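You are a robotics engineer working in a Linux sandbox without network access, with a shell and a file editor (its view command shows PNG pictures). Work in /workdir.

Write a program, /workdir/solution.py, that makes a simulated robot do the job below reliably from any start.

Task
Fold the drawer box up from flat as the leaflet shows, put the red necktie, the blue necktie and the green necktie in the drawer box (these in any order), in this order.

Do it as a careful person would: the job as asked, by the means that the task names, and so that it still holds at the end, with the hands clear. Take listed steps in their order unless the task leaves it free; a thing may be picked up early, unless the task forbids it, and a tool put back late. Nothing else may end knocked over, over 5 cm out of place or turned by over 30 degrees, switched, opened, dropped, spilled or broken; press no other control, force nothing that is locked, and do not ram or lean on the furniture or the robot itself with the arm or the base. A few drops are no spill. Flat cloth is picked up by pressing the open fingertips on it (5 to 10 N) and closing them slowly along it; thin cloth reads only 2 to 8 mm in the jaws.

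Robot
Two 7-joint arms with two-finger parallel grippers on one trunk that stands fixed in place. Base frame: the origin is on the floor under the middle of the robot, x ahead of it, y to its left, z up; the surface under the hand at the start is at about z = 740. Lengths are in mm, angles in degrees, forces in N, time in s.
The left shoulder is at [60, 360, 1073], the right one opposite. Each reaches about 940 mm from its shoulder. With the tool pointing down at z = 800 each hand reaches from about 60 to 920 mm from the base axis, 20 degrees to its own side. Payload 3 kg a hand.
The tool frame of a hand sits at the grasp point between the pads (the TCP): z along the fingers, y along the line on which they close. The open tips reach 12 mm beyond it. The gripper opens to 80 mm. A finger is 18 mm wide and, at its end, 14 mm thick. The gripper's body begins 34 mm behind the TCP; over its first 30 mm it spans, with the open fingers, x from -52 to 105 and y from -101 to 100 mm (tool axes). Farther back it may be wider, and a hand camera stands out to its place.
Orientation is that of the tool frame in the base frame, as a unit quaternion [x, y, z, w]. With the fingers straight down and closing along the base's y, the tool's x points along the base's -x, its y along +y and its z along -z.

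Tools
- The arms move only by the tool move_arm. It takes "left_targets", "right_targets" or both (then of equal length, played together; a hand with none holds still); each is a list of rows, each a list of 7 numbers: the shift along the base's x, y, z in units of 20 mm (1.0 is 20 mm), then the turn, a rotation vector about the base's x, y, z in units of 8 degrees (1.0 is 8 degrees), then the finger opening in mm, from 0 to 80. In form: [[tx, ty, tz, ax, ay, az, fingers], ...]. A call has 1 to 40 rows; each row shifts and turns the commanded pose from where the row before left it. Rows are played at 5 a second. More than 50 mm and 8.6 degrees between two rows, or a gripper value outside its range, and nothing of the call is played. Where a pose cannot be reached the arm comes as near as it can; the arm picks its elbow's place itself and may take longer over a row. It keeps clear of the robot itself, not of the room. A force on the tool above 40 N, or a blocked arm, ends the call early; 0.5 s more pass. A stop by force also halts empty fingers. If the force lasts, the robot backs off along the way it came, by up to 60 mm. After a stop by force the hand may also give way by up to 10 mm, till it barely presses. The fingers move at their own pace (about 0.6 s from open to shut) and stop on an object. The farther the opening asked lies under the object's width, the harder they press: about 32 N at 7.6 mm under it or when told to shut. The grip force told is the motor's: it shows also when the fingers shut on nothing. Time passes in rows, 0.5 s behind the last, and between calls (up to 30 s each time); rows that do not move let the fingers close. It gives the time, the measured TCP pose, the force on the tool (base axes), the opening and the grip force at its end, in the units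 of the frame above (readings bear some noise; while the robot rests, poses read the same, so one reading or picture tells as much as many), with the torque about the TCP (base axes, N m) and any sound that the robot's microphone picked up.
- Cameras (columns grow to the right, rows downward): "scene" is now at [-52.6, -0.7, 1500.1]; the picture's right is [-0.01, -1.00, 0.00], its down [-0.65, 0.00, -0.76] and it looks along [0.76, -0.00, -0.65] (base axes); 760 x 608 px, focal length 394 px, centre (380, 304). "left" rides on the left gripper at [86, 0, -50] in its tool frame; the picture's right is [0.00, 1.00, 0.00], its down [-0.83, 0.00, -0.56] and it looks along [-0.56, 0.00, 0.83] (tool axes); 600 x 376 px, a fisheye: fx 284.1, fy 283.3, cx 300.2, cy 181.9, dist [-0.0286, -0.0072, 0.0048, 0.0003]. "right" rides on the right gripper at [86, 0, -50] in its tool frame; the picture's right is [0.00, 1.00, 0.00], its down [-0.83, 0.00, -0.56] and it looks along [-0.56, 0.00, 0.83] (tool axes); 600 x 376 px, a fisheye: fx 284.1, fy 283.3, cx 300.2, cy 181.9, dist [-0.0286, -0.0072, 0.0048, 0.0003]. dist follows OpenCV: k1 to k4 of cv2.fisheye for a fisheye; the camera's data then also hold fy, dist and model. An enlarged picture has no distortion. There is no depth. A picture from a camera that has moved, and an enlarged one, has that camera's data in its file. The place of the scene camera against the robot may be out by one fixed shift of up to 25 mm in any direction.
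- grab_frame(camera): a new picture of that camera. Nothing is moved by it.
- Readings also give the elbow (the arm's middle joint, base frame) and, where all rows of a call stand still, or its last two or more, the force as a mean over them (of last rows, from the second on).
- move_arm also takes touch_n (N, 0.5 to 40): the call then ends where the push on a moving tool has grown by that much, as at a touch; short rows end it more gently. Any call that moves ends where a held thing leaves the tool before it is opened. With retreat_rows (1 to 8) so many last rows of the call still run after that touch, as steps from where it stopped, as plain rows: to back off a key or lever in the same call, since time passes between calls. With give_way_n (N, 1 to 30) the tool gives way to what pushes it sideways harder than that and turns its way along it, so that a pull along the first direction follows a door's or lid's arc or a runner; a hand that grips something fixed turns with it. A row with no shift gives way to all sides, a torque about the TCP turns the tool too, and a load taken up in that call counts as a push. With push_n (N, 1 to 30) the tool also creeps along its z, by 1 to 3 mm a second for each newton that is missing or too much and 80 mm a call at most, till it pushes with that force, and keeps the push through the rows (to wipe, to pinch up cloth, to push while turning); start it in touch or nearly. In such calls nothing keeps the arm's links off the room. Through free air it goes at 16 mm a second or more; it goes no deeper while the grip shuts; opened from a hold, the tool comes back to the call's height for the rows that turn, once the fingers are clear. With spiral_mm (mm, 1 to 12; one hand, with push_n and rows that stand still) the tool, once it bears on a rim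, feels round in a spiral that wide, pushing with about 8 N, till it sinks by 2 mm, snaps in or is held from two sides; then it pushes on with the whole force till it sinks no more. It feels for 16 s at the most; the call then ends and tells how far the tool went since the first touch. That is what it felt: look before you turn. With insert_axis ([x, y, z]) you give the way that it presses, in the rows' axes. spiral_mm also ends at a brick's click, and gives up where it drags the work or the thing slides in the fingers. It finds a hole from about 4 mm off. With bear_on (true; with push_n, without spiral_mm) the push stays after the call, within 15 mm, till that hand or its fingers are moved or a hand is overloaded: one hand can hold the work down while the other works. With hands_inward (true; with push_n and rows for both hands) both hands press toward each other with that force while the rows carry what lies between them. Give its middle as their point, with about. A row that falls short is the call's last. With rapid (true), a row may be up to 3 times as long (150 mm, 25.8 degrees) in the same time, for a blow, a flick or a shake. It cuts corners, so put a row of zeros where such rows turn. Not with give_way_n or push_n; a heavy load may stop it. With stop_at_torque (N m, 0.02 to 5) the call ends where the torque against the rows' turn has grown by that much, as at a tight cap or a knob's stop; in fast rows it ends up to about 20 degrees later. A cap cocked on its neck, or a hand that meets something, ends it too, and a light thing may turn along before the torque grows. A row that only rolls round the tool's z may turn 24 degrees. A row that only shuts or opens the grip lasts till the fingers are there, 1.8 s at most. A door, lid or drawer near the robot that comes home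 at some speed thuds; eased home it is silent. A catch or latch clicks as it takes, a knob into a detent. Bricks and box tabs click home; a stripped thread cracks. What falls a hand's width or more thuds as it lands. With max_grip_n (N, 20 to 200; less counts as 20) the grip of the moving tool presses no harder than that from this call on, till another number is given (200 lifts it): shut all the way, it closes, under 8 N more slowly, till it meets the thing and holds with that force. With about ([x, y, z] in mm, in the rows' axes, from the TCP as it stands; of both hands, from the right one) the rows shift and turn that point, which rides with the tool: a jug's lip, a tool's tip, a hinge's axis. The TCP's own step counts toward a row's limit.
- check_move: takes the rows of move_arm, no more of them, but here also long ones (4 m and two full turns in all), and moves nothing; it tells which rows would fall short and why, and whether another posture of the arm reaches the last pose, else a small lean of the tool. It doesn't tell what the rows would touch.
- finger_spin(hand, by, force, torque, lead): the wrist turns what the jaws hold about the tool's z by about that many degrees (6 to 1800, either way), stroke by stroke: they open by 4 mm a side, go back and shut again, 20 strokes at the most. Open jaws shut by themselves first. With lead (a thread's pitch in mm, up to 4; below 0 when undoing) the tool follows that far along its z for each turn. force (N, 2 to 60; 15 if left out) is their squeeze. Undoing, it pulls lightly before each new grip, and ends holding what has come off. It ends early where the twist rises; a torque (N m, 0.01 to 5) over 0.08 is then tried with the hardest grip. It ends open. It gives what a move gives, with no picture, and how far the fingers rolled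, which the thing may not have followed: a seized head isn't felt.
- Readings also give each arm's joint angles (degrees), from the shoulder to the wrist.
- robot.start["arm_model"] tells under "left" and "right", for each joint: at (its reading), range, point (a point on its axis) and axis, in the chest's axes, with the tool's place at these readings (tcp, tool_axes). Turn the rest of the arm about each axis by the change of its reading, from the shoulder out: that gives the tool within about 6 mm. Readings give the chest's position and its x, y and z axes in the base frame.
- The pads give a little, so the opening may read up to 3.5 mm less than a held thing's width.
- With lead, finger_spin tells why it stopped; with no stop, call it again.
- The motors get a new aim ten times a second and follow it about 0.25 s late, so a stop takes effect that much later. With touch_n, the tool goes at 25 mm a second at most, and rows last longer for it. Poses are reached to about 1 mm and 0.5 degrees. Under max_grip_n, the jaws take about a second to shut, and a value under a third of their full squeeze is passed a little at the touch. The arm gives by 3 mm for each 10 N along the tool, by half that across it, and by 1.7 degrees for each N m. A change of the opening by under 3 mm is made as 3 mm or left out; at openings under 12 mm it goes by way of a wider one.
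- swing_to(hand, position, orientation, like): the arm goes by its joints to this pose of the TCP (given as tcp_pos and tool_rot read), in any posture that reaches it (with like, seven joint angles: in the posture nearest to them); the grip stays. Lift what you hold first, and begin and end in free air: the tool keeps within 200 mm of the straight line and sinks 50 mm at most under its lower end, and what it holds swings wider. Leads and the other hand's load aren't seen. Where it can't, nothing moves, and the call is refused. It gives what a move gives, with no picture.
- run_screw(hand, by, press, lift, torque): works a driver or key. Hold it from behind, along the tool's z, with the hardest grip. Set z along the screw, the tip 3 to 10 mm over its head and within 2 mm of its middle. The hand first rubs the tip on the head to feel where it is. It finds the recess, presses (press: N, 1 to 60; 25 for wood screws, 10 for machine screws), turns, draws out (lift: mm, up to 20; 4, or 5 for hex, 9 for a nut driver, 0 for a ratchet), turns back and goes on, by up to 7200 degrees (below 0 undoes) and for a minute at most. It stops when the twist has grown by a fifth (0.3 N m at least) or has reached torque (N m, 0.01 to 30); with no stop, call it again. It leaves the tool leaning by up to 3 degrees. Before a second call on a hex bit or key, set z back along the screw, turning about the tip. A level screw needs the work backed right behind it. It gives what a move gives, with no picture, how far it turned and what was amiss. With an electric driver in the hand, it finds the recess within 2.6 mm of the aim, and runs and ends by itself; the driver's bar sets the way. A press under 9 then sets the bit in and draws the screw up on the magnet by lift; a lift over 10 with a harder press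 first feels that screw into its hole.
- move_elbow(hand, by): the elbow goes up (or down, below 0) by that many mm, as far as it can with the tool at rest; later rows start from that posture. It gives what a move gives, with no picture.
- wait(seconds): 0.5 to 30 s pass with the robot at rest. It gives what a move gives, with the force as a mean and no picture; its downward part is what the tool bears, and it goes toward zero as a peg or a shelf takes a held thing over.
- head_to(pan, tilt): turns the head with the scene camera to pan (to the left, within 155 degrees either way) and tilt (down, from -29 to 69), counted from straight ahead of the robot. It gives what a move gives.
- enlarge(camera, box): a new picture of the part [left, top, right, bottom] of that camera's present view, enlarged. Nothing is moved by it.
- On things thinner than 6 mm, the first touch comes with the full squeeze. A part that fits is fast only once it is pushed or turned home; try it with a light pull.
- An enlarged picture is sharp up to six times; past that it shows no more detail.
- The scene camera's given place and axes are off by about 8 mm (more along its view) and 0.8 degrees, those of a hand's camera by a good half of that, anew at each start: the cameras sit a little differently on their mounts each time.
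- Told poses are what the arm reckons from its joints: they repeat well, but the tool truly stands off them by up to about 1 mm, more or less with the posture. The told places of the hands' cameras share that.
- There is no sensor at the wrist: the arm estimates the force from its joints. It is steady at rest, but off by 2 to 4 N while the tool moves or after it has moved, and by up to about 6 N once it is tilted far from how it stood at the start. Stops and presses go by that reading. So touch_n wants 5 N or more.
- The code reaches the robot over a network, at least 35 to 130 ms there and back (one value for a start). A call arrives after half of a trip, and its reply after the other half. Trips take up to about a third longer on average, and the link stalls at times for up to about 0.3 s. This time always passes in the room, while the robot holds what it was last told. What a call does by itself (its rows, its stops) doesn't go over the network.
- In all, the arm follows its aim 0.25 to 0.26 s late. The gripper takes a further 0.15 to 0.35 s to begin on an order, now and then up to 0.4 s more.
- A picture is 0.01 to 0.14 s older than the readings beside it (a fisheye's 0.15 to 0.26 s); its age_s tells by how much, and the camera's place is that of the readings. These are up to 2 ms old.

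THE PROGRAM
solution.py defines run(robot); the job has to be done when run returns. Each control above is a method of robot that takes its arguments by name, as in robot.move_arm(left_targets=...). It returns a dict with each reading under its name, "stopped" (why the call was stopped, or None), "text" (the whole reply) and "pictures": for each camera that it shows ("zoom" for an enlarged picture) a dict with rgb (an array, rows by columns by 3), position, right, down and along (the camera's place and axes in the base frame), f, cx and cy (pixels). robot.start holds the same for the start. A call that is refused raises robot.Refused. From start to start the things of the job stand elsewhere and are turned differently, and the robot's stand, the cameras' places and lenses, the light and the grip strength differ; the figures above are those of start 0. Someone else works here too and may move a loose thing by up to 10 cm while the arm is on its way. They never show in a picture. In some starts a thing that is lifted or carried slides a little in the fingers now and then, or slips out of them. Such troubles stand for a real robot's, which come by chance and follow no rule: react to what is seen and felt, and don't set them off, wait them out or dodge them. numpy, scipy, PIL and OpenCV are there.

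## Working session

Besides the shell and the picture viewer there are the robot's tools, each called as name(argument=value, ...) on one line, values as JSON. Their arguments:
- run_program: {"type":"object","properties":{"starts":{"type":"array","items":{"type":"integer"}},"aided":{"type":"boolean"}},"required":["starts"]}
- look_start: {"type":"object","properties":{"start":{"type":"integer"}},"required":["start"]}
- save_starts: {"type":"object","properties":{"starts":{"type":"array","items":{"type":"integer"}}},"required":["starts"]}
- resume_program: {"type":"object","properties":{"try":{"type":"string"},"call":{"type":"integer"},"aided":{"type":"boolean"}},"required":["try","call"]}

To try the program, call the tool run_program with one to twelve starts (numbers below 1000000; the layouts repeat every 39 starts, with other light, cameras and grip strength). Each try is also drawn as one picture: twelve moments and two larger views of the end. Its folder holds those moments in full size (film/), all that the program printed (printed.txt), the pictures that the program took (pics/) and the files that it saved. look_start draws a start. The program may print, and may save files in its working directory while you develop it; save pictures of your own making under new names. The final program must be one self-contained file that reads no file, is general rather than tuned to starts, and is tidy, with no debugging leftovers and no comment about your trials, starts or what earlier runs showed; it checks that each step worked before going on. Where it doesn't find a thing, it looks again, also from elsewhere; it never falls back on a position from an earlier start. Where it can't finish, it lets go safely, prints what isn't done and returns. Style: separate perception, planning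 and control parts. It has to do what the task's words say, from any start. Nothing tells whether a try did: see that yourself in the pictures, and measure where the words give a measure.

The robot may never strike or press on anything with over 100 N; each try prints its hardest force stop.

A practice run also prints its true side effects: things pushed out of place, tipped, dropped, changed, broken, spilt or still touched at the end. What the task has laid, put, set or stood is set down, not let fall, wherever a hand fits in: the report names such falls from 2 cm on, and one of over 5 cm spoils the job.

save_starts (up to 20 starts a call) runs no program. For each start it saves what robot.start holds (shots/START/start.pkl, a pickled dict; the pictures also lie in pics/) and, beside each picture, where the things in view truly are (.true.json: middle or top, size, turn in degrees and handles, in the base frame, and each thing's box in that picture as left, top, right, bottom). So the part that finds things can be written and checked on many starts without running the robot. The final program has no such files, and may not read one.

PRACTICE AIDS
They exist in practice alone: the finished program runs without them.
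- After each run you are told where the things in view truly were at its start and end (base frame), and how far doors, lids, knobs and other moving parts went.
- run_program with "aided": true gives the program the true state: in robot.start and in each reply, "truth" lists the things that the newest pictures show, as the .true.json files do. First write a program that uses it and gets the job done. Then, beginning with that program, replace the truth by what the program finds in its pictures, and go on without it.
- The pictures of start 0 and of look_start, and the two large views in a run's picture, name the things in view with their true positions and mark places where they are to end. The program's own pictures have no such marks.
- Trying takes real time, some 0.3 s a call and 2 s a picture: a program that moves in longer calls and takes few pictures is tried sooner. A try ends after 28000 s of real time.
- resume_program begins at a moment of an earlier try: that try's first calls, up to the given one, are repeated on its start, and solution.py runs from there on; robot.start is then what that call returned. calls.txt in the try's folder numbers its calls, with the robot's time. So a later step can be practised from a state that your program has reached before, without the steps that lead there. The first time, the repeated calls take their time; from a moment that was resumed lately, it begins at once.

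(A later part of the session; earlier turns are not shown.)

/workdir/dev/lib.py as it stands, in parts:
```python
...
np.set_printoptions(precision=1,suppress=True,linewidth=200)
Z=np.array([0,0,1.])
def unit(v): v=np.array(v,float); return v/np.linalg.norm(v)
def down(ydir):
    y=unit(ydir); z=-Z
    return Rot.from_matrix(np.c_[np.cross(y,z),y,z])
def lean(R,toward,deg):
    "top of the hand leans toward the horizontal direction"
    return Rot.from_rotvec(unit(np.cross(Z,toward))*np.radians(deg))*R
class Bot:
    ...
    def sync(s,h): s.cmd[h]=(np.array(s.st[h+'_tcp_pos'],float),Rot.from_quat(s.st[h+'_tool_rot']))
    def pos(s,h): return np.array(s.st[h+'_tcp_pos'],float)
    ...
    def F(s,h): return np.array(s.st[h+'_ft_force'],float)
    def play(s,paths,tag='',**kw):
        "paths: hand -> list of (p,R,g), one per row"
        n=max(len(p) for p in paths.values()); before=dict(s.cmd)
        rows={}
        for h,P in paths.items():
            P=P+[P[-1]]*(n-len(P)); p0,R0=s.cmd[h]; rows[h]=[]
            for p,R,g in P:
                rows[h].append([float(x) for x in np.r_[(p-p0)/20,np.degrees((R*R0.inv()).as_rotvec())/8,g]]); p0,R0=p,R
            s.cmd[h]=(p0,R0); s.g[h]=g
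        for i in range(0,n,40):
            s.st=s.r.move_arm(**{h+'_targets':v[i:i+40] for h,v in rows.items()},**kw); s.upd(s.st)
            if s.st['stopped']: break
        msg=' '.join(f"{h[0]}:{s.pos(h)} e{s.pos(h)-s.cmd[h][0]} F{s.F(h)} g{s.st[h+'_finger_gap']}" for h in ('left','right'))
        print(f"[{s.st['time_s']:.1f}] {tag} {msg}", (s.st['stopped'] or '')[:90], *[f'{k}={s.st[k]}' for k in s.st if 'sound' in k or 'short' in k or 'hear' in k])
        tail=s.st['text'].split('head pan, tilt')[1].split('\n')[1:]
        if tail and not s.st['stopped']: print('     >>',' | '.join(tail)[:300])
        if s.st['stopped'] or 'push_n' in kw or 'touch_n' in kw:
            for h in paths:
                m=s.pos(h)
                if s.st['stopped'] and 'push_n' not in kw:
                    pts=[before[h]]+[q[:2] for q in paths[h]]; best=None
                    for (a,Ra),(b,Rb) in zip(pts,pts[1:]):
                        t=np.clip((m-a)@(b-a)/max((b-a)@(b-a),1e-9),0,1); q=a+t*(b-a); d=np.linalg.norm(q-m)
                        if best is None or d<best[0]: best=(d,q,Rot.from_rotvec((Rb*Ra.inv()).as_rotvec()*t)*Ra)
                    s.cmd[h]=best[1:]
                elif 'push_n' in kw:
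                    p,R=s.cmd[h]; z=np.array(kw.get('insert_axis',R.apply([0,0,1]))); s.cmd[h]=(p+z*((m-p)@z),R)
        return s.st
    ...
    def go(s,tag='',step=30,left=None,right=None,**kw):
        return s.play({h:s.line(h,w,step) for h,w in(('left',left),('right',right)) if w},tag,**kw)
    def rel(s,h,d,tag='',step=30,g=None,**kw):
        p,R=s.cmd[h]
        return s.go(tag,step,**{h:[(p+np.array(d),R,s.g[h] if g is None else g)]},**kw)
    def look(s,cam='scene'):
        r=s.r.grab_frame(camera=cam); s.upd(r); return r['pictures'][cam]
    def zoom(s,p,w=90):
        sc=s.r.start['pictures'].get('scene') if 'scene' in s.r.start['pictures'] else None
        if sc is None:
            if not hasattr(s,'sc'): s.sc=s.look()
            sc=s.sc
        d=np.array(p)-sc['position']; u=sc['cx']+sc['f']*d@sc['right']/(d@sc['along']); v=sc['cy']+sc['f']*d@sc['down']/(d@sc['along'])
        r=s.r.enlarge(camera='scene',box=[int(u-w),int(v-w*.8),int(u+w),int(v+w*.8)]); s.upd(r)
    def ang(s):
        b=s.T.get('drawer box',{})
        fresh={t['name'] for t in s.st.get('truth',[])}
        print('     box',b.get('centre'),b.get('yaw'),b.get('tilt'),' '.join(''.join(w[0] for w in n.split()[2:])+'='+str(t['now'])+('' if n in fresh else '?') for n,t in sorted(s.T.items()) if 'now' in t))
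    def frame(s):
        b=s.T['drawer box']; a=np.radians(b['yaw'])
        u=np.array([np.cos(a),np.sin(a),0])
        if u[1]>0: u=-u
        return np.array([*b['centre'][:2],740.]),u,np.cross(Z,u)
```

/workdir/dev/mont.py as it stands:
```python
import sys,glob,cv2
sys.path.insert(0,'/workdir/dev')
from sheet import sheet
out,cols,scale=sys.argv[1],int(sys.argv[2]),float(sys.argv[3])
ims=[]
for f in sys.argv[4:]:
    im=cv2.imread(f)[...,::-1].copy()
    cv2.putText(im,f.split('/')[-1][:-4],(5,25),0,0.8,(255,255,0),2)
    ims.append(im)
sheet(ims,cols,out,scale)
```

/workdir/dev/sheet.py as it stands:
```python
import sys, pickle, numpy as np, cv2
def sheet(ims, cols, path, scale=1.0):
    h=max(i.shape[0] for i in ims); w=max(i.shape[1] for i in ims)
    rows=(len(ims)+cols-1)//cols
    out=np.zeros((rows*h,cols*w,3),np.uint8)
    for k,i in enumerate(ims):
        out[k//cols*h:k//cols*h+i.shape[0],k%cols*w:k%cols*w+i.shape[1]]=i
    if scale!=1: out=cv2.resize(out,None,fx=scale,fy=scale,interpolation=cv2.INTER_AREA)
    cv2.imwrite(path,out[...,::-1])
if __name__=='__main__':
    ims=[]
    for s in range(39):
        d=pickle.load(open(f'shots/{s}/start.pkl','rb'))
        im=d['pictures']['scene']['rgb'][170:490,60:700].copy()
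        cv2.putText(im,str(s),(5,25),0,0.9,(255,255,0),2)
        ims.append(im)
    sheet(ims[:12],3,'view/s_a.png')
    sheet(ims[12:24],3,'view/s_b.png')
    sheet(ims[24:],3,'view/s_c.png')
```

```bash
cd /workdir && python - <<'EOF'
s=open('dev/lib.py').read()
s=s.replace("Z=np.array([0,0,1.])","Z=np.array([0,0,1.]);X=np.array([1.,0,0]);Y=np.array([0,1.,0])")
s=s.replace("""msg=' '.join(f"{h[0]}:{s.pos(h)} e{s.pos(h)-s.cmd[h][0]} F{s.F(h)} g{s.st[h+'_finger_gap']}" for h in ('left','right'))""","""msg=' '.join(f"{h[0]}:{s.pos(h)} e{s.pos(h)-s.cmd[h][0]} F{s.F(h)} g{s.st[h+'_finger_gap']}" for h in paths)""")
s=s.replace("""        if s.st['stopped'] or 'push_n' in kw or 'touch_n' in kw:""","""        if not s.st['stopped'] and 'push_n' not in kw and any(np.linalg.norm(s.pos(h)-s.cmd[h][0])>15 for h in paths): print(s.st['text']); raise SystemExit('fell short')
        if s.st['stopped'] or 'push_n' in kw or 'touch_n' in kw:""")
s=s.replace("""for n,t in sorted(s.T.items()) if 'now' in t))""","""for n,t in sorted(s.T.items()) if 'now' in t and abs(t['now'])>.5))""")
open('dev/lib.py','w').write(s)
EOF
cat > dev/e4.py <<'EOF'
def run(robot):
    B=Bot(robot); c,u,v=B.frame()
    R=down(-u)
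    B.go('above',left=[(c+Z*80,R,70),(c+Z*18,R,70)])
    for f,st in((4,15),(8,4),(20,15),(20,4),(4,4),(12,8),(12,8)):
        B.play({'left':[B.cmd['left']+(70,)]*5},'press',push_n=f)
        c,u,v=B.frame()
        d=np.array([448,146,740])-c; n=np.linalg.norm(d)
        if n<3: break
        B.rel('left',d*min(1,35/n),f'slide {f} {st}',step=st,push_n=f); B.ang()
    B.rel('left',[0,0,60]); B.go('away',left=[([500,520,1000],down(Y),70)]); B.ang()
    c,u,v=B.frame(); H=c-v*71.5+Z*1.5
    def pose(th,r=41,up=0):
        R=lean(down(-v),-v,90-th); t=np.radians(th)
        return H+(-v*np.cos(t)+Z*np.sin(t))*(r+3)+Z*up,R
    R=pose(45)[1]
    p0=H-v*41-R.apply([0,0,3])
    B.go('pre',right=[([450,100,950],down(-v),40),(p0-v*45+Z*80,R,40),(p0-v*45,R,40)])
    B.go('in',step=15,right=[(p0,R,40)]); B.ang(); B.zoom(H,70)
    B.go('lift',step=10,right=[(pose(45,up=2)[0],R,40)]); B.ang()
    B.play({'right':[B.cmd['right']+(0,)]*8},'close',max_grip_n=20); B.ang(); B.zoom(H,70)
    last=45
    for th in (45,70,90,110,125):
        if th>last: B.go(f'fold {th}',right=[(*pose(a,up=2),0) for a in np.arange(last+5,th+1,5)])
        B.ang(); print(B.st['right_ft_torque'],B.st['right_finger_force'])
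        B.play({'right':[B.cmd['right']+(50,)]*5},'open'); B.ang()
        robot.wait(seconds=3); B.look(); B.ang()
        if th==125: break
        B.play({'right':[B.cmd['right']+(0,)]*8},'close'); B.ang()
        last=th
    B.rel('right',[0,0,100]); B.ang(); B.zoom(H,70)
EOF
cat dev/lib.py dev/e4.py > solution.py
```

```text
(no output)
```

run_program(starts=[37], aided=true)

```text
start 37: the program crashed; ended at 27 s after 16 calls; force stops 2, the hardest at 40 N; side effects: none; picture: runs/020_start37/film.png
truly, at the start (base frame, mm): drawer box middle [597.0, 146.0, 741.0], turned -87.0 degrees; necktie middle [628.0, -219.0, 776.0], turned -173.0 degrees; drawer box inside top [601.0, 146.0, 743.0], turned -87.0 degrees; necktie middle [537.0, -230.0, 776.0], turned -103.0 degrees; necktie middle [446.0, -240.0, 776.0], turned -33.0 degrees; necktie board middle [537.0, -230.0, 744.0], turned 97.0 degrees; drawer box leaflet middle [876.0, 241.0, 873.0], turned -77.0 degrees; drawer box left back ear middle [691.0, 308.0, 741.0], turned to 0.0 degrees (shut 90.0, open 0.0); drawer box back wall middle [700.0, 151.0, 741.0], turned to 0.0 degrees (shut 90.0, open 0.0); drawer box left outer wall middle [589.0, 306.0, 741.0], turned to 0.0 degrees (shut 90.0, open 0.0); drawer box left wall top middle [587.0, 340.0, 741.0], turned to 0.0 degrees (shut 90.0, open 0.0); drawer box right inner wall middle [608.0, -83.0, 741.0], turned to 0.0 degrees (shut 90.0, open 0.0); drawer box right front ear middle [503.0, -16.0, 741.0], turned to 0.0 degrees (shut 90.0, open 0.0); drawer box left inner wall middle [586.0, 375.0, 741.0], turned to 0.0 degrees (shut 90.0, open 0.0); drawer box right wall top middle [606.0, -49.0, 741.0], turned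 to 0.0 degrees (shut 90.0, open 0.0); drawer box left front ear middle [487.0, 298.0, 741.0], turned to 0.0 degrees (shut 90.0, open 0.0)
truly, at the end (base frame, mm): drawer box middle [453.0, 145.0, 741.0], turned -88.0 degrees; necktie middle [628.0, -219.0, 776.0], turned -173.0 degrees; drawer box inside top [457.0, 145.0, 743.0], turned -88.0 degrees; necktie middle [537.0, -230.0, 776.0], turned -103.0 degrees; necktie middle [446.0, -240.0, 776.0], turned -33.0 degrees; drawer box front wall middle [350.0, 141.0, 742.0], turned to 0.0 degrees (shut 90.0, open 0.0); drawer box back wall middle [556.0, 148.0, 742.0], turned to 0.0 degrees (shut 90.0, open 0.0); drawer box left front ear middle [346.0, 298.0, 742.0], turned to 0.0 degrees (shut 90.0, open 0.0); drawer box left outer wall middle [448.0, 305.0, 742.0], turned to 0.0 degrees (shut 90.0, open 0.0); drawer box right front ear middle [357.0, -16.0, 742.0], turned to 0.0 degrees (shut 90.0, open 0.0); drawer box right outer wall middle [459.0, -15.0, 742.0], turned to 0.0 degrees (shut 90.0, open 0.0); drawer box left wall top middle [446.0, 339.0, 742.0], turned to -0.0 degrees (shut 90.0, open 0.0); drawer box right wall top middle [460.0, -50.0, 742.0], turned to 0.0 degrees (shut 90.0, open 0.0); drawer box left back ear middle [549.0, 306.0, 742.0], turned to 0.0 degrees (shut 90.0, open 0.0); drawer box right back ear middle [561.0, -9.0, 742.0], turned to 0.0 degrees (shut 90.0, open 0.0); drawer box left inner wall middle [445.0, 374.0, 742.0], turned to -0.0 degrees (shut 90.0, open 0.0)
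truly, parts that move: drawer box left back ear turns from 90 (shut) to 0 (open) degrees: 0 at the start, 0 to 0 on the way, 0 at the end; drawer box back wall turns from 90 (shut) to 0 (open) degrees: 0 at the start, 0 to 0 on the way, 0 at the end; drawer box left outer wall turns from 90 (shut) to 0 (open) degrees: 0 at the start, 0 to 0 on the way, 0 at the end; drawer box left wall top turns from 90 (shut) to 0 (open) degrees: 0 at the start, 0 to 0 on the way, -0 at the end; drawer box right inner wall turns from 90 (shut) to 0 (open) degrees: 0 at the start, 0 to 0 on the way, 0 at the end; drawer box right front ear turns from 90 (shut) to 0 (open) degrees: 0 at the start, 0 to 0 on the way, 0 at the end; drawer box left inner wall turns from 90 (shut) to 0 (open) degrees: 0 at the start, 0 to 0 on the way, -0 at the end; drawer box right wall top turns from 90 (shut) to 0 (open) degrees: 0 at the start, 0 to 0 on the way, 0 at the end
9 
     box [553.0, 145.0, 741.0] -87.0 0 
[11.1] press l:[528.5 145.5 755.3] e[ 1.5 -0.8 -0.2] F[-0.4  4.8 20. ] g69.9 
[12.4] slide 20 15 l:[502.9 145.1 755.5] e[10.9 -1.5  0.2] F[-0.4 -0.5  0.8] g69.9 stopped in row 3 (left hand): the force on the tool passed its limit at 40 N (the readings
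     box [529.0, 144.0, 741.0] -87.0 0 
[14.0] press l:[502.9 145.1 755.3] e[10.9 -1.5 -0.2] F[-7.3  3.8 19.4] g69.9 
     >> stops so far: 1, the hardest at 40 N
[15.1] slide 20 4 l:[502.8 145.1 755.6] e[45.8 -2.4  0.3] F[ 0.3 -0.2 -1.5] g69.9 stopped in row 3 (left hand): the force on the tool passed its limit at 40 N (the readings
     box [528.0, 144.0, 741.0] -87.0 0 
[16.6] press l:[502.8 145.  755.5] e[45.8 -2.5 -0.1] F[-1.2  1.   4. ] g69.9 
     >> stops so far: 2, the hardest at 40 N
[19.0] slide 4 4 l:[468.6 145.8 755.3] e[46.6 -2.5 -0.2] F[3.1 2.3 2.6] g69.9 
     >> stops so far: 2, the hardest at 40 N
     box [507.0, 144.0, 741.0] -88.0 0 
[20.5] press l:[468.6 145.8 755.1] e[46.6 -2.5 -0.2] F[ 1.5  3.3 11. ] g69.9 
     >> stops so far: 2, the hardest at 40 N
[22.1] slide 12 8 l:[436.  146.  755.3] e[49.  -3.5  0.2] F[ 5.   1.3 14.7] g69.9 
     >> stops so far: 2, the hardest at 40 N
     box [479.0, 143.0, 741.0] -88.0 0 
[23.6] press l:[434.2 146.2 755.1] e[47.2 -3.3 -0.2] F[ 2.2  2.  11.6] g69.9 
     >> stops so far: 2, the hardest at 40 N
[25.0] slide 12 8 l:[407.2 149.1 755.2] e[49.2 -3.4  0.1] F[ 7.7  1.8 12. ] g69.9 
     >> stops so far: 2, the hardest at 40 N
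     box [454.0, 144.0, 741.0] -88.0 0 
[26.7]  l:[404.6 150.2 809.9] e[46.6 -2.3 -5.3] F[-0.1  0.9 -0.5] g69.9 
     >> stops so far: 2, the hardest at 40 N
time_s: 26.7
left_tcp_pos: [404.6, 150.2, 809.9]
left_tool_rot: [-0.025, 1.0, 0.001, 0.006]
left_ft_force: [-0.1, 0.9, -0.5]
left_ft_torque: [-0.1, -0.18, -0.07]
left_finger_gap: 69.9
left_finger_force: 0.0
left_joint angles: [25.6, 10.7, 4.8, 155.1, -5.7, 13.7, 38.7]
left_elbow: [182.8, 293.9, 1368.1]
right_tcp_pos: [449.1, -262.5, 999.2]
right_tool_rot: [-0.001, 1.0, 0.0, 0.0]
right_ft_force: [-1.7, -1.8, -0.9]
right_ft_torque: [0.22, -0.11, -0.05]
right_finger_gap: 79.9
right_finger_force: 0.0
right_joint angles: [7.1, -19.9, 7.1, 151.2, 3.2, 48.7, 11.6]
right_elbow: [28.0, -354.2, 1398.1]
left joints allow a turn about the tool's z of: [290.0, -130.0]
chest position: [-0.1, -0.0, 1073.0]
chest axes: [[1.0, 0.0, 0.0], [0.0, 1.0, 0.0], [0.0, 0.0, 1.0]]
head pan, tilt: [-6.5, 49.6]
stops so far: 2, the hardest at 40 N
fell short
```

```bash
cd /workdir && head -c 1000 runs/020_start37/printed.txt
```

```text
[3.0] above l:[596.9 145.  758.4] e[-0.1 -1.   0.4] F[-1.3 -0.5  0.8] g69.9 
[4.5] press l:[596.8 145.1 755.4] e[-0.2 -0.9 -2.6] F[-3.6  0.1  5.3] g69.9 
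[5.7] slide 4 15 l:[562.2 145.2 755.6] e[ 0.2 -0.8  0.2] F[ 0.5 -0.1  5.4] g69.9 
     box [581.0, 145.0, 741.0] -87.0 0 
[7.2] press l:[562.1 145.2 755.5] e[ 0.1 -0.8 -0.1] F[-0.4  0.4  6.2] g69.9 
[9.6] slide 8 4 l:[528.6 145.5 755.5] e[ 1.6 -0.8  0. ] F[ 2.6  2.7 10.4] g69.9 
     box [553.0, 145.0, 741.0] -87.0 0 
[11.1] press l:[528.5 145.5 755.3] e[ 1.5 -0.8 -0.2] F[-0.4  4.8 20. ] g69.9 
[12.4] slide 20 15 l:[502.9 145.1 755.5] e[10.9 -1.5  0.2] F[-0.4 -0.5  0.8] g69.9 stopped in row 3 (left hand): the force on the tool passed its limit at 40 N (the readings
     box [529.0, 144.0, 741.0] -87.0 0 
[14.0] press l:[502.9 145.1 755.3] e[10.9 -1.5 -0.2] F[-7.3  3.8 19.4] g69.9 
     >> stops so far: 1, the hardest at 40 N
[15.1] slide 20 4 l:[502.8 145.1 755.6] e[45.8 -2.4  0.3] F[ 0.3 -0.2 -1.5] g69.9 stopped in row 3 (left hand):
```

```bash
cd /workdir && python - <<'EOF'
s=open('dev/lib.py').read()
s=s.replace("""                if s.st['stopped'] and 'push_n' not in kw:""","""                if s.st['stopped'] and 'passed its limit' in s.st['stopped']: s.sync(h)
                elif s.st['stopped'] and 'push_n' not in kw:""")
s=s.replace("if tail and not s.st['stopped']:","tail=[t for t in tail if t and 'stops so far' not in t]\n        if tail and not s.st['stopped']:")
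open('dev/lib.py','w').write(s)
s=open('dev/e4.py').read()
a=s.index("    R=down(-u)"); b=s.index("B.go('away'")
s=s[:a]+"    "+s[b:]
s=s.replace("B=Bot(robot); c,u,v=B.frame()","B=Bot(robot); B.look()")
open('dev/e4.py','w').write(s)
EOF
cat dev/e4.py | head -8; cat dev/lib.py dev/e4.py > solution.py
```

```text
def run(robot):
    B=Bot(robot); B.look()
    B.go('away',left=[([500,520,1000],down(Y),70)]); B.ang()
    c,u,v=B.frame(); H=c-v*71.5+Z*1.5
    def pose(th,r=41,up=0):
        R=lean(down(-v),-v,90-th); t=np.radians(th)
        return H+(-v*np.cos(t)+Z*np.sin(t))*(r+3)+Z*up,R
    R=pose(45)[1]
```

resume_program(try="020_start37", call=16, aided=true)

```text
start 37: the program ran to its end; ended at 91 s after 34 calls; force stops 2, the hardest at 40 N; side effects: none; picture: runs/021_start37/film.png
truly, at the start (base frame, mm): drawer box middle [597.0, 146.0, 741.0], turned -87.0 degrees; necktie middle [628.0, -219.0, 776.0], turned -173.0 degrees; drawer box inside top [601.0, 146.0, 743.0], turned -87.0 degrees; necktie middle [537.0, -230.0, 776.0], turned -103.0 degrees; necktie middle [446.0, -240.0, 776.0], turned -33.0 degrees; necktie board middle [537.0, -230.0, 744.0], turned 97.0 degrees; drawer box leaflet middle [876.0, 241.0, 873.0], turned -77.0 degrees; drawer box left back ear middle [691.0, 308.0, 741.0], turned to 0.0 degrees (shut 90.0, open 0.0); drawer box back wall middle [700.0, 151.0, 741.0], turned to 0.0 degrees (shut 90.0, open 0.0); drawer box left outer wall middle [589.0, 306.0, 741.0], turned to 0.0 degrees (shut 90.0, open 0.0); drawer box left wall top middle [587.0, 340.0, 741.0], turned to 0.0 degrees (shut 90.0, open 0.0); drawer box right inner wall middle [608.0, -83.0, 741.0], turned to 0.0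 degrees (shut 90.0, open 0.0); drawer box right front ear middle [503.0, -16.0, 741.0], turned to 0.0 degrees (shut 90.0, open 0.0); drawer box left inner wall middle [586.0, 375.0, 741.0], turned to 0.0 degrees (shut 90.0, open 0.0); drawer box right wall top middle [606.0, -49.0, 741.0], turned to 0.0 degrees (shut 90.0, open 0.0); drawer box left front ear middle [487.0, 298.0, 741.0], turned to 0.0 degrees (shut 90.0, open 0.0)
truly, at the end (base frame, mm): drawer box middle [488.0, 146.0, 742.0], turned -88.0 degrees; necktie middle [628.0, -219.0, 776.0], turned -173.0 degrees; drawer box inside top [492.0, 146.0, 743.0], turned -88.0 degrees; necktie middle [537.0, -230.0, 776.0], turned -103.0 degrees; necktie middle [446.0, -240.0, 776.0], turned -33.0 degrees; drawer box front wall middle [384.0, 143.0, 742.0], turned to 0.8 degrees (shut 90.0, open 0.0); drawer box right front ear middle [390.0, -14.0, 742.0], turned to 0.1 degrees (shut 90.0, open 0.0); drawer box left front ear middle [381.0, 300.0, 742.0], turned to 0.1 degrees (shut 90.0, open 0.0); drawer box right outer wall middle [492.0, -14.0, 742.0], turned to -0.0 degrees (shut 90.0, open 0.0); drawer box left outer wall middle [483.0, 306.0, 742.0], turned to 0.0 degrees (shut 90.0, open 0.0); drawer box back wall middle [591.0, 149.0, 742.0], turned to 0.1 degrees (shut 90.0, open 0.0); drawer box right wall top middle [493.0, -49.0, 741.0], turned to 0.0 degrees (shut 90.0, open 0.0); drawer box left wall top middle [482.0, 341.0, 742.0], turned to -0.0 degrees (shut 90.0, open 0.0); drawer box right back ear middle [594.0, -8.0, 742.0], turned to -0.0 degrees (shut 90.0, open 0.0); drawer box left back ear middle [585.0, 306.0, 742.0], turned to -0.0 degrees (shut 90.0, open 0.0); drawer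 box right inner wall middle [494.0, -83.0, 742.0], turned to 0.0 degrees (shut 90.0, open 0.0)
truly, parts that move: drawer box left back ear turns from 90 (shut) to 0 (open) degrees: 0 at the start, 0 to 0 on the way, -0 at the end; drawer box back wall turns from 90 (shut) to 0 (open) degrees: 0 at the start, 0 to 0.1 on the way, 0.1 at the end; drawer box left outer wall turns from 90 (shut) to 0 (open) degrees: 0 at the start, 0 to 0 on the way, 0 at the end; drawer box left wall top turns from 90 (shut) to 0 (open) degrees: 0 at the start, 0 to 0 on the way, -0 at the end; drawer box right inner wall turns from 90 (shut) to 0 (open) degrees: 0 at the start, 0 to 0 on the way, 0 at the end; drawer box right front ear turns from 90 (shut) to 0 (open) degrees: 0 at the start, 0 to 0.1 on the way, 0.1 at the end; drawer box left inner wall turns from 90 (shut) to 0 (open) degrees: 0 at the start, 0 to 0 on the way, -0 at the end; drawer box right wall top turns from 90 (shut) to 0 (open) degrees: 0 at the start, 0 to 0 on the way, 0 at the end
8 -2.9 -0.3] g40.0 
[36.8] in r:[338.5 141.2 757.9] e[ 0.1  0.2 14.3] F[-0.6 -0.3  1.1] g40.0 
     box [463.0, 145.0, 742.0] -88.0 0 
[38.3] lift r:[350.5 141.7 788.4] e[ 0.1  0.3 13.8] F[ 1.1 -1.2 -3.3] g40.0 
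     box [475.0, 146.0, 756.0] -88.0 6 
[41.6] close r:[350.5 141.8 788.2] e[ 0.1  0.4 13.6] F[ 1.  -0.8 -2.4] g3.7 
     box [489.0, 146.0, 760.0] -88.0 8 fw=2.2
     box [489.0, 146.0, 760.0] -88.0 8 fw=2.2
[0.25, -0.15, 0.17] 23.9
[44.0] open r:[350.8 141.7 788.4] e[ 0.4  0.3 13.8] F[-1.1 -1.   0.5] g49.6 
     box [488.0, 146.0, 742.0] -88.0 0 fw=0.8
     box [488.0, 146.0, 742.0] -88.0 0 fw=0.8
[51.2] close r:[350.8 141.7 788.4] e[ 0.4  0.3 13.8] F[-1.  -1.1  0.4] g0.0 
     box [488.0, 146.0, 742.0] -88.0 0 fw=0.8
[52.7] fold 70 r:[365.5 142.8 798.5] e[-1.   0.8 13.7] F[ 0.  -2.3 -0.5] g0.0 
     box [488.0, 146.0, 742.0] -88.0 0 fw=0.8
[0.36, 0.04, 0.03] 19.0
[54.9] open r:[366.5 142.4 798.9] e[-0.   0.4 14.1] F[-1.5 -1.3  0.2] g49.6 
     box [488.0, 146.0, 742.0] -88.0 0 fw=0.8
     box [488.0, 146.0, 742.0] -88.0 0 fw=0.8
[61.9] close r:[366.5 142.4 798.9] e[-0.   0.4 14.1] F[-1.4 -1.3  0.2] g0.0 
     box [488.0, 146.0, 742.0] -88.0 0 fw=0.8
[63.4] fold 90 r:[381.2 142.5 801.8] e[-0.3 -0.  14.3] F[ 0.2 -2.  -0.3] g0.0 
     box [488.0, 146.0, 742.0] -88.0 0 fw=0.8
[0.28, 0.12, 0.06] 18.9
[65.5] open r:[380.9 142.7 801.9] e[-0.6  0.2 14.4] F[ 0.1 -1.8 -0.1] g50.3 
     box [488.0, 146.0, 742.0] -88.0 0 fw=0.8
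     box [488.0, 146.0, 742.0] -88.0 0 fw=0.8
[72.9] close r:[380.9 142.7 801.9] e[-0.6  0.2 14.4] F[-0.2 -2.  -0.3] g0.0 
     box [488.0, 146.0, 742.0] -88.0 0 fw=0.8
[74.2] fold 110 r:[396.  143.1 799.4] e[-0.6  0.1 14.6] F[-0.7  0.3 -1.9] g0.0 
     box [488.0, 146.0, 742.0] -88.0 0 fw=0.8
[0.0, 0.05, 0.08] 19.2
[76.2] open r:[396.5 142.8 798.9] e[-0.1 -0.2 14.1] F[-2.4 -1.2  0.1] g50.0 
     box [488.0, 146.0, 742.0] -88.0 0 fw=0.8
     box [488.0, 146.0, 742.0] -88.0 0 fw=0.8
[83.2] close r:[396.5 142.8 798.9] e[-0.1 -0.2 14.1] F[-2.4 -1.4  0.4] g0.7 
     box [488.0, 146.0, 742.0] -88.0 0 fw=0.8
[84.3] fold 125 r:[406.3 142.7 793.7] e[-0.5 -0.7 14.2] F[-2.1  0.7 -1.8] g0.7 
     box [488.0, 146.0, 742.0] -88.0 0 fw=0.8
[-0.09, -0.03, 0.13] 0.1
[86.3] open r:[406.3 142.6 793.6] e[-0.5 -0.8 14.1] F[-2.1  0.8 -0.8] g50.0 
     box [488.0, 146.0, 742.0] -88.0 0 fw=0.8
     box [488.0, 146.0, 742.0] -88.0 0 fw=0.8
[91.2]  r:[407.  142.5 892.8] e[ 0.2 -0.9 13.3] F[-0.6 -0.1 -2. ] g50.0 
     box [488.0, 146.0, 742.0] -88.0 0 fw=0.8
```

```bash
cd /workdir && head -c 600 runs/021_start37/printed.txt; ls runs/021_start37/pics; python dev/mont.py view/a.png 2 1.0 $(ls runs/021_start37/pics/*zoom.png | head -2)
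```

```text
[30.3] away l:[ 500.7  520.6 1000.2] e[0.7 0.6 0.2] F[-0.2 -0.6 -1.3] g69.9 
     box [453.0, 145.0, 741.0] -88.0 0 
[35.4] pre r:[293.3 139.9 757.7] e[-0.2  0.5 14.1] F[ 0.8 -2.9 -0.3] g40.0 
[36.8] in r:[338.5 141.2 757.9] e[ 0.1  0.2 14.3] F[-0.6 -0.3  1.1] g40.0 
     box [463.0, 145.0, 742.0] -88.0 0 
[38.3] lift r:[350.5 141.7 788.4] e[ 0.1  0.3 13.8] F[ 1.1 -1.2 -3.3] g40.0 
     box [475.0, 146.0, 756.0] -88.0 6 
[41.6] close r:[350.5 141.8 788.2] e[ 0.1  0.4 13.6] F[ 1.  -0.8 -2.4] g3.7 
     box [489.0, 146.0, 760.0] -88.0 8 fw=2.2
     box [489.0, 146.0, 760.0] -88.0 8 fw=2.2
[0.25,022_scene.json
022_scene.png
027_scene.json
027_scene.png
028_zoom.json
028_zoom.png
031_zoom.json
031_zoom.png
035_scene.json
035_scene.png
042_scene.json
042_scene.png
048_scene.json
048_scene.png
055_scene.json
055_scene.png
061_scene.json
061_scene.png
063_zoom.json
063_zoom.png
```

View /workdir/view/a.png

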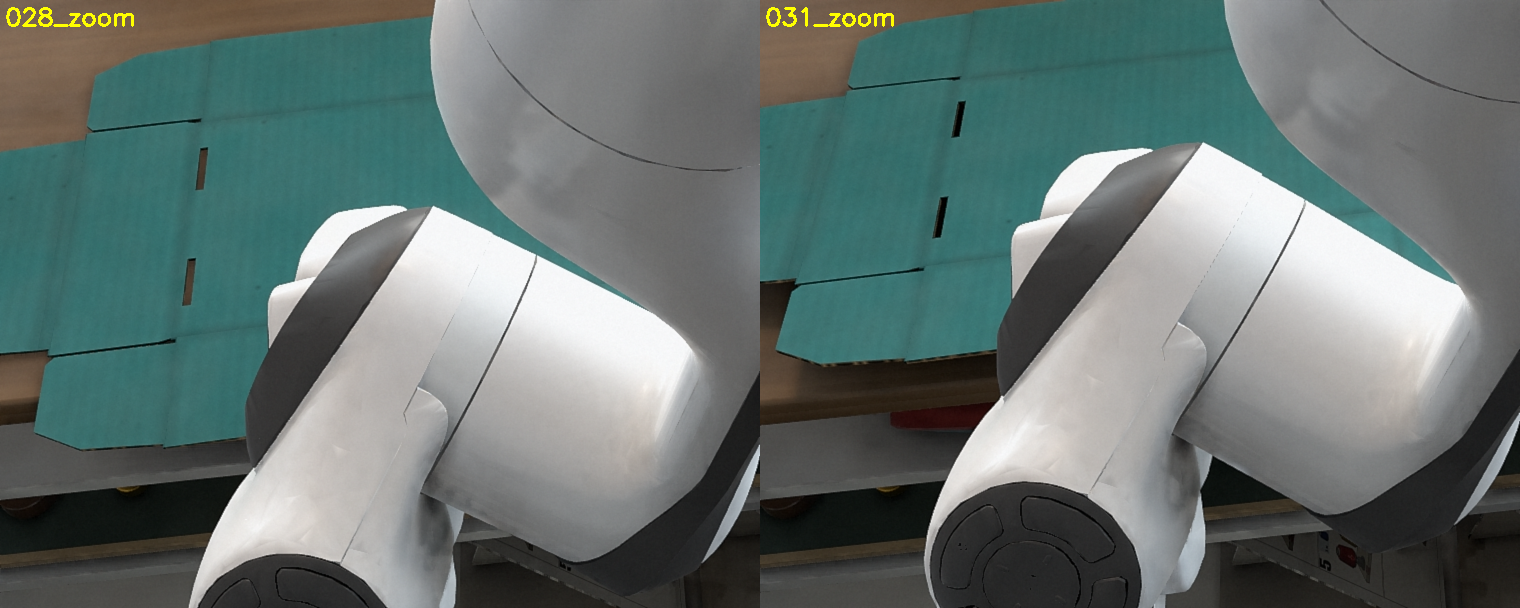

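```bash
cd /workdir && cat > dev/e6.py <<'EOF'
def turn(R0,deg,n=4):
    return [Rot.from_rotvec(Z*np.radians(deg)*k/n)*R0 for k in range(1,n+1)]
def run(robot):
    B=Bot(robot); B.look()
    c,u,v=B.frame(); H=c-v*71.5+Z*1.5+u*40
    ph=c-u*85+v*35+Z*15
    B.go('turn',left=[(ph+Z*150,R,60) for R in turn(down(Y),-180)]+[(ph+Z*100,down(u),60)],right=[([430,-100,950],R,60) for R in turn(down(Y),180)])
    print(B.st['left_joint angles'],B.st['right_joint angles'])
    B.go('near',left=[(ph+Z*3,down(u),60)])
    B.play({'left':[B.cmd['left']+(60,)]*8},'bear',push_n=20,bear_on=True)
    R=lean(down(u),-v,45)
    def pose(th,r=50):
        t=np.radians(th); w=-v*np.cos(t)+Z*np.sin(t); n=v*np.sin(t)+Z*np.cos(t)
        q=H+w*r-n*1.5
        return q-R.apply([9 if th<=135 else -9,0,12]),R,60
    p0=pose(0,52)[0]
    B.go('pre',right=[(p0-v*20+Z*100,R,60),(p0-v*20-Z*14,R,60),(p0-Z*14,R,60)]); B.ang()
    for th in (-5,0,5,10,20,30,45):
        B.go(f'up {th}',step=8,right=[pose(th,52)]); B.ang()
    last=45
    for th in (60,90,110,130,150,170):
        B.go(f'fold {th}',step=8,right=[pose(a,52) for a in np.arange(last+5,th+1,5)]); B.ang()
        B.go(f'back',step=8,right=[pose(a,52) for a in np.arange(th-5,max(44,th-61),-5)]); B.ang()
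        last=max(45,th-60)
    robot.wait(seconds=10); B.look(); B.ang()
    B.zoom(H,70)
EOF
cat dev/lib.py dev/e6.py > solution.py
```

```text
(no output)
```

resume_program(try="020_start37", call=16, aided=true)

```text
start 37: the program crashed; ended at 70 s after 22 calls; force stops 0; side effects: tie box is still touched; tie box front is still touched; picture: runs/022_start37/film.png
truly, at the start (base frame, mm): drawer box middle [597.0, 146.0, 741.0], turned -87.0 degrees; necktie middle [628.0, -219.0, 776.0], turned -173.0 degrees; drawer box inside top [601.0, 146.0, 743.0], turned -87.0 degrees; necktie middle [537.0, -230.0, 776.0], turned -103.0 degrees; necktie middle [446.0, -240.0, 776.0], turned -33.0 degrees; necktie board middle [537.0, -230.0, 744.0], turned 97.0 degrees; drawer box leaflet middle [876.0, 241.0, 873.0], turned -77.0 degrees; drawer box left back ear middle [691.0, 308.0, 741.0], turned to 0.0 degrees (shut 90.0, open 0.0); drawer box back wall middle [700.0, 151.0, 741.0], turned to 0.0 degrees (shut 90.0, open 0.0); drawer box left outer wall middle [589.0, 306.0, 741.0], turned to 0.0 degrees (shut 90.0, open 0.0); drawer box left wall top middle [587.0, 340.0, 741.0], turned to 0.0 degrees (shut 90.0, open 0.0); drawer box right inner wall middle [608.0, -83.0, 741.0], turned to 0.0 degrees (shut 90.0, open 0.0); drawer box right front ear middle [503.0, -16.0, 741.0], turned to 0.0 degrees (shut 90.0, open 0.0); drawer box left inner wall middle [586.0, 375.0, 741.0], turned to 0.0 degrees (shut 90.0, open 0.0); drawer box right wall top middle [606.0, -49.0, 741.0], turned to 0.0 degrees (shut 90.0, open 0.0); drawer box left front ear middle [487.0, 298.0, 741.0], turned to 0.0 degrees (shut 90.0, open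 0.0)
truly, at the end (base frame, mm): drawer box middle [457.0, 144.0, 741.0], turned -87.0 degrees; necktie middle [628.0, -219.0, 776.0], turned -173.0 degrees; drawer box inside top [461.0, 144.0, 743.0], turned -87.0 degrees; necktie middle [537.0, -230.0, 776.0], turned -103.0 degrees; necktie middle [446.0, -240.0, 776.0], turned -33.0 degrees; drawer box front wall middle [408.0, 142.0, 764.0], turned to 134.5 degrees (shut 90.0, open 0.0); drawer box left outer wall middle [449.0, 304.0, 742.0], turned to 0.1 degrees (shut 90.0, open 0.0); drawer box left back ear middle [551.0, 306.0, 742.0], turned to 0.0 degrees (shut 90.0, open 0.0); drawer box back wall middle [560.0, 149.0, 742.0], turned to 1.3 degrees (shut 90.0, open 0.0); drawer box left front ear middle [399.0, 299.0, 763.0], turned to -0.6 degrees (shut 90.0, open 0.0); drawer box left wall top middle [448.0, 339.0, 742.0], turned to -0.0 degrees (shut 90.0, open 0.0); drawer box right front ear middle [414.0, -15.0, 763.0], turned to -0.6 degrees (shut 90.0, open 0.0); drawer box right outer wall middle [465.0, -16.0, 742.0], turned to -0.0 degrees (shut 90.0, open 0.0); small folded red t-shirt middle [520.0, 258.0, 611.0], turned -89.0 degrees; drawer box left inner wall middle [446.0, 373.0, 742.0], turned to -0.0 degrees (shut 90.0, open 0.0); small folded teal t-shirt middle [524.0, 251.0, 590.0], turned -91.0 degrees
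truly, parts that move: drawer box left back ear turns from 90 (shut) to 0 (open) degrees: 0 at the start, 0 to 0 on the way, 0 at the end; drawer box back wall turns from 90 (shut) to 0 (open) degrees: 0 at the start, 0 to 2.5 on the way, 1.3 at the end; drawer box left outer wall turns from 90 (shut) to 0 (open) degrees: 0 at the start, 0 to 0.5 on the way, 0.1 at the end; drawer box left wall top turns from 90 (shut) to 0 (open) degrees: 0 at the start, 0 to 0 on the way, -0 at the end; drawer box right inner wall turns from 90 (shut) to 0 (open) degrees: 0 at the start, 0 to 0 on the way, 0 at the end; drawer box right front ear turns from 90 (shut) to 0 (open) degrees: 0 at the start, -0.6 to 0 on the way, -0.6 at the end; drawer box left inner wall turns from 90 (shut) to 0 (open) degrees: 0 at the start, 0 to 0 on the way, -0 at the end; drawer box right wall top turns from 90 (shut) to 0 (open) degrees: 0 at the start, 0 to 0 on the way, 0 at the end
0, 145.0, 745.0] -88.0 2 bw=2.5 fw=22.6
[45.4] up 45 r:[329.1 100.9 778.4] e[-1.2  0.2 -0.9] F[-3.7 -1.5 -7.3] g59.6 
     box [456.0, 145.0, 744.0] -88.0 2 bw=1.9 fw=36.2
[46.5] fold 60 r:[338.5 101.7 787.8] e[-2.3  0.6 -0.1] F[-5.4 -2.9 -3.8] g59.9 
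     box [457.0, 144.0, 742.0] -87.0 0 bw=1.3 fw=54.1
[47.7] back r:[330.2 101.4 779.6] e[-0.1  0.7  0.3] F[-1.6 -1.5 -2.8] g59.9 
     box [457.0, 144.0, 741.0] -87.0 0 bw=1.3 fw=42.5
[50.0] fold 90 r:[363.4 102.5 795. ] e[-3.2  0.5 -0.6] F[-4.2 -1.2 -2.4] g59.9 
     box [457.0, 144.0, 741.0] -87.0 0 bw=1.3 fw=82.2
[52.4] back r:[330.  101.2 779.3] e[-0.3  0.5 -0. ] F[ 0.7 -0.4 -0.3] g59.9 
     box [457.0, 144.0, 741.0] -87.0 0 bw=1.3 fw=42.4
[55.5] fold 110 r:[382.3 103.8 793.7] e[-2.2  1.2  0.7] F[-4.9 -3.   0.7] g59.9 
     box [457.0, 144.0, 741.0] -87.0 0 bw=1.3 fw=103.4
[58.5] back r:[332.9 101.1 782.8] e[-0.6  0.3  0.3] F[-0.5 -0.2  0.5] g59.9 
     box [457.0, 144.0, 741.0] -87.0 0 bw=1.3 fw=50.8
[62.2] fold 130 r:[399.  104.2 786.1] e[-1.4  1.1  1.7] F[-6.1 -1.5  1. ] g59.9 
     box [457.0, 144.0, 741.0] -87.0 0 bw=1.3 fw=124.1
[65.2] back r:[348.6 101.7 792.3] e[-0.3  0.4  0.3] F[-1.5 -1.7 -0.2] g59.9 
     box [457.0, 144.0, 741.0] -87.0 0 bw=1.3 fw=66.3
[68.9] fold 150 r:[414.7 104.3 789.7] e[-10.4   0.3   6.1] F[-5.6 -1.3 -1. ] g60.3 
     box [457.0, 144.0, 741.0] -87.0 0 bw=1.3 fw=134.5 lfe=-0.6 rfe=-0.6
[69.7] back r:[415.  104.3 789.8] e[48.4  2.3 -5.8] F[-5.1 -1.2 -0.8] g60.3 
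time_s: 69.7
left_tcp_pos: [488.2, 230.1, 755.1]
left_tool_rot: [1.0, 0.022, 0.003, 0.0]
left_ft_force: [-2.4, -0.3, 19.1]
left_still pressing with: 20
left_ft_torque: [0.0, -0.27, 0.29]
left_finger_gap: 59.9
left_finger_force: 0.0
left_joint angles: [13.2, 25.1, 2.4, 144.6, -6.5, 10.1, -155.6]
left_elbow: [261.9, 308.9, 1324.0]
right_tcp_pos: [415.0, 104.3, 789.8]
right_tool_rot: [0.924, 0.018, 0.382, -0.009]
right_ft_force: [-5.1, -1.2, -0.8]
right_ft_torque: [0.16, -0.2, 0.35]
right_finger_gap: 60.3
right_finger_force: 0.5
right_joint angles: [42.8, 33.7, 15.3, 121.6, -99.8, 42.3, -39.0]
right_elbow: [222.0, -180.1, 1291.9]
right hand out of reach, approached as far as the arm can: row 1 (row 1: the arm would meet the other arm; short by 5.0 mm and 0.0 degrees)
right joints allow a turn about the tool's z of: [0.0, -110.0]
chest position: [-0.5, -0.2, 1073.0]
chest axes: [[1.0, 0.0, 0.0004], [0.0, 1.0, 0.0002], [-0.0004, -0.0002, 1.0]]
head pan, tilt: [-6.5, 49.6]
stops so far: 2, the hardest at 40 N
fell short
```

```bash
cd /workdir && head -c 2200 runs/022_start37/printed.txt
```

```text
[32.5] turn l:[484.4 230.8 855.2] e[-0.6 -0.4  0.2] F[-1.7  1.2 -0.6] g59.9 r:[429.7 -99.7 949.8] e[-0.3  0.3 -0.2] F[-2.  -1.9  0.7] g59.9 
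[12.1, 7.1, 4.6, 148.2, -1.7, 24.9, -159.9] [27.5, -5.5, 7.8, 145.0, 0.9, 40.4, -145.6]
[33.8] near l:[485.5 230.4 757.9] e[ 0.5 -0.8 -0.1] F[-1.5  2.1 -1.4] g59.9 
[36.0] bear l:[485.4 230.2 755.2] e[ 0.4 -1.  -2.8] F[-7.3  0.4 19.8] g59.9 
[39.3] pre r:[315.1 100.4 727.8] e[-1.   0.2 -0.3] F[ 0.1 -0.2 -0.3] g59.9 
     box [453.0, 145.0, 741.0] -88.0 0 
[40.3] up -5 r:[315.8 100.4 737.3] e[-0.7  0.2 -0.3] F[-1.  -1.6 -4.1] g59.9 
     box [453.0, 145.0, 741.0] -88.0 0 fw=4.7
[41.0] up 0 r:[315.5 100.3 741.2] e[-0.6  0.1 -0.9] F[ 0.4  0.3 -5.5] g59.9 
     box [454.0, 145.0, 742.0] -88.0 0 fw=7.7
[41.8] up 5 r:[316.2  99.9 745.7] e[ 0.  -0.3 -1. ] F[-2.9 -5.7 -4.8] g59.9 
     box [454.0, 144.0, 742.0] -88.0 0 fw=11.3
[42.5] up 10 r:[315.7 100.6 750. ] e[-1.   0.4 -1.2] F[-2.6 -3.6 -5.6] g59.9 
     box [454.0, 144.0, 742.0] -88.0 1 bw=0.6 fw=12.8
[43.5] up 20 r:[318.2 100.5 758.6] e[-0.6  0.2 -1.4] F[-1.4 -3.6 -5.4] g59.9 
     box [455.0, 144.0, 743.0] -88.0 1 bw=1.4 fw=17.9
[44.4] up 30 r:[321.1 100.5 767. ] e[-1.2  0.1 -1.3] F[-4.  -1.7 -6. ] g59.6 
     box [455.0, 145.0, 745.0] -88.0 2 bw=2.5 fw=22.6
[45.4] up 45 r:[329.1 100.9 778.4] e[-1.2  0.2 -0.9] F[-3.7 -1.5 -7.3] g59.6 
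     box [456.0, 145.0, 744.0] -88.0 2 bw=1.9 fw=36.2
[46.5] fold 60 r:[338.5 101.7 787.8] e[-2.3  0.6 -0.1] F[-5.4 -2.9 -3.8] g59.9 
     box [457.0, 144.0, 742.0] -87.0 0 bw=1.3 fw=54.1
[47.7] back r:[330.2 101.4 779.6] e[-0.1  0.7  0.3] F[-1.6 -1.5 -2.8] g59.9 
     box [457.0, 144.0, 741.0] -87.0 0 bw=1.3 fw=42.5
[50.0] fold 90 r:[363.4 102.5 795. ] e[-3.2  0.5 -0.6] F[-4.2 -1.2 -2.4] g59.9 
     box [457.0, 144.0, 741.0] -87.0 0 bw=1.3 fw=82.2
[52.4] back r:[330.  101.2 779.3] e[-0.3  0.5 -0. ] F[ 0.7 -0.4 -0.3] g59.9 
     box [457.0, 144.0, 741.0] -87.0 0 bw=1.3 fw=42.4
[55.5] fold 110 r:[382.3 103.8 793.7] e[-2.2  1.2  0.7] F[-4.9 -3.   0.7] g59.9 
     box [457.0, 144.0, 741.0] -87.0 0 bw=1.3 fw=103.4
[58.5] back r:[332.9 101.1 782.8] e[-0.6  0.3  0.3] F[-0.5 -0.2  0.5] g59.9 
     box [457.0, 144.0, 741.0] -87.0 0 bw=1.3 fw=50.8
[62.2
```

View /workdir/runs/022_start37/film.png

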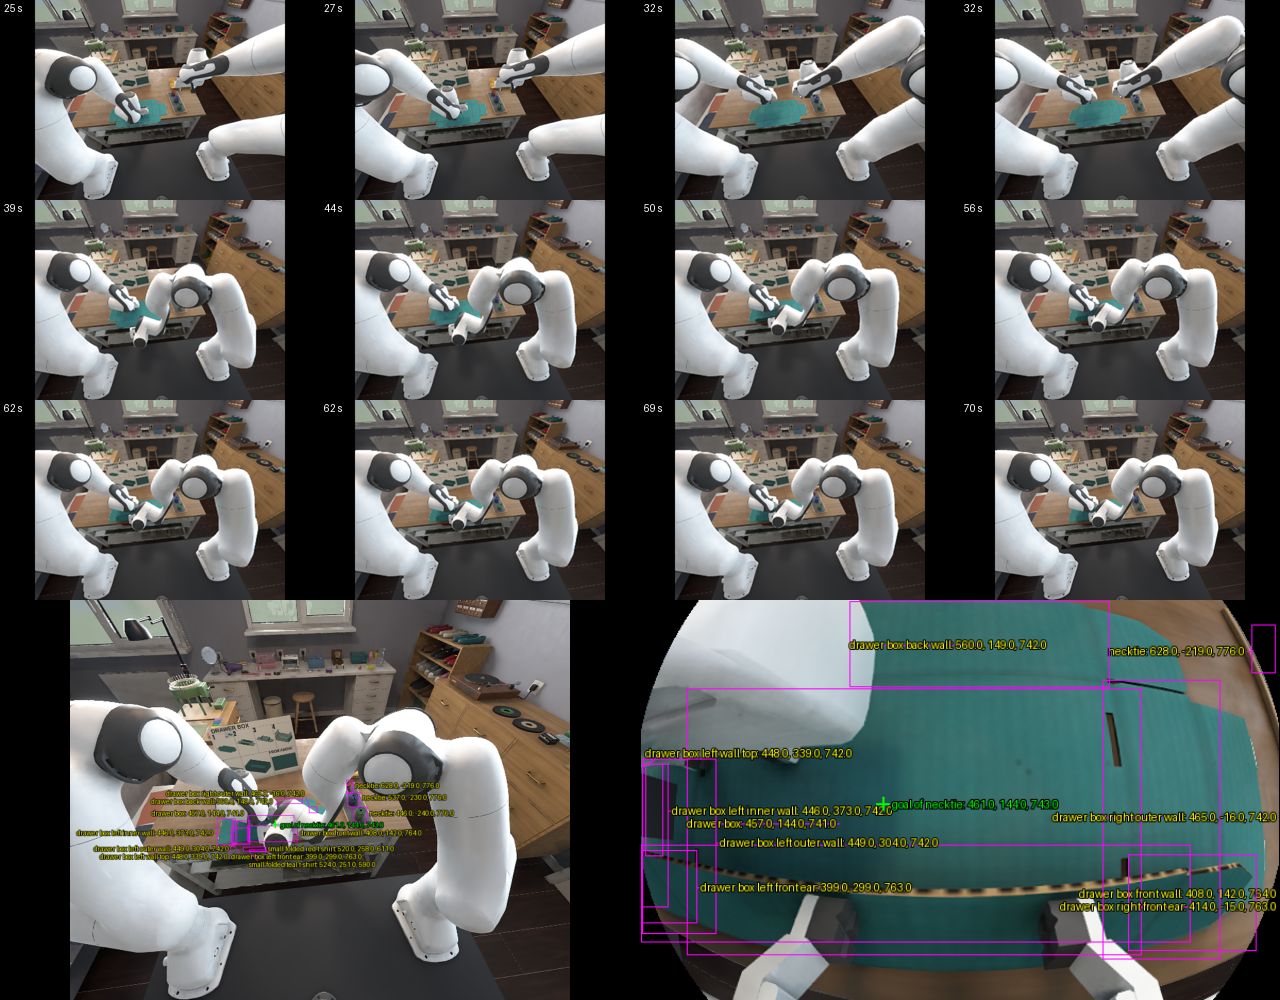

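```bash
cd /workdir && cat runs/022_start37/calls.txt | tail -8; cat > dev/e7.py <<'EOF'
def run(robot):
    B=Bot(robot); B.look()
    c,u,v=B.frame(); H=c-v*71.5+Z*1.5+u*40
    R=lean(down(u),-v,45)
    def pose(th,r=50):
        t=np.radians(th); w=-v*np.cos(t)+Z*np.sin(t); n=v*np.sin(t)+Z*np.cos(t)
        q=H+w*r-n*1.5
        return q-R.apply([9 if th<=135 else -9,0,12]),R,60
    B.go(f'back',step=8,right=[pose(a,52) for a in (60,50,40)]); B.ang()
    for i in range(2): robot.wait(seconds=10); B.look(); B.ang()
    ph=c-u*85+v*110+Z*15
    B.rel('left',[0,0,15]); B.go('near',left=[(ph+Z*15,down(u),60),(ph+Z*3,down(u),60)])
    B.play({'left':[B.cmd['left']+(60,)]*8},'bear',push_n=20,bear_on=True)
    last=40
    for th in (80,95,110,125,140,150,160,170,180):
        B.go(f'fold {th}',step=8,right=[pose(a,52) for a in np.arange(last+5,th+1,5)]); B.ang(); last=th
        if th in (150,180):
            B.go(f'back',step=8,right=[pose(a,52) for a in np.arange(th-5,54,-5)]); B.ang(); last=55
    robot.wait(seconds=10); B.look(); B.ang()
    B.go(f'fold',step=8,right=[pose(a,52) for a in np.arange(60,176,5)]); B.ang()
    robot.wait(seconds=10)
    B.go(f'back',step=8,right=[pose(a,52) for a in np.arange(170,54,-5)]); B.ang()
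    B.zoom(H,70)
EOF
cat dev/lib.py dev/e7.py > solution.py
```

```text
31 50.0 s move_arm
32 52.4 s move_arm
33 55.5 s move_arm
34 58.5 s move_arm
35 62.2 s move_arm
36 65.2 s move_arm
37 68.9 s move_arm
38 69.7 s move_arm
```

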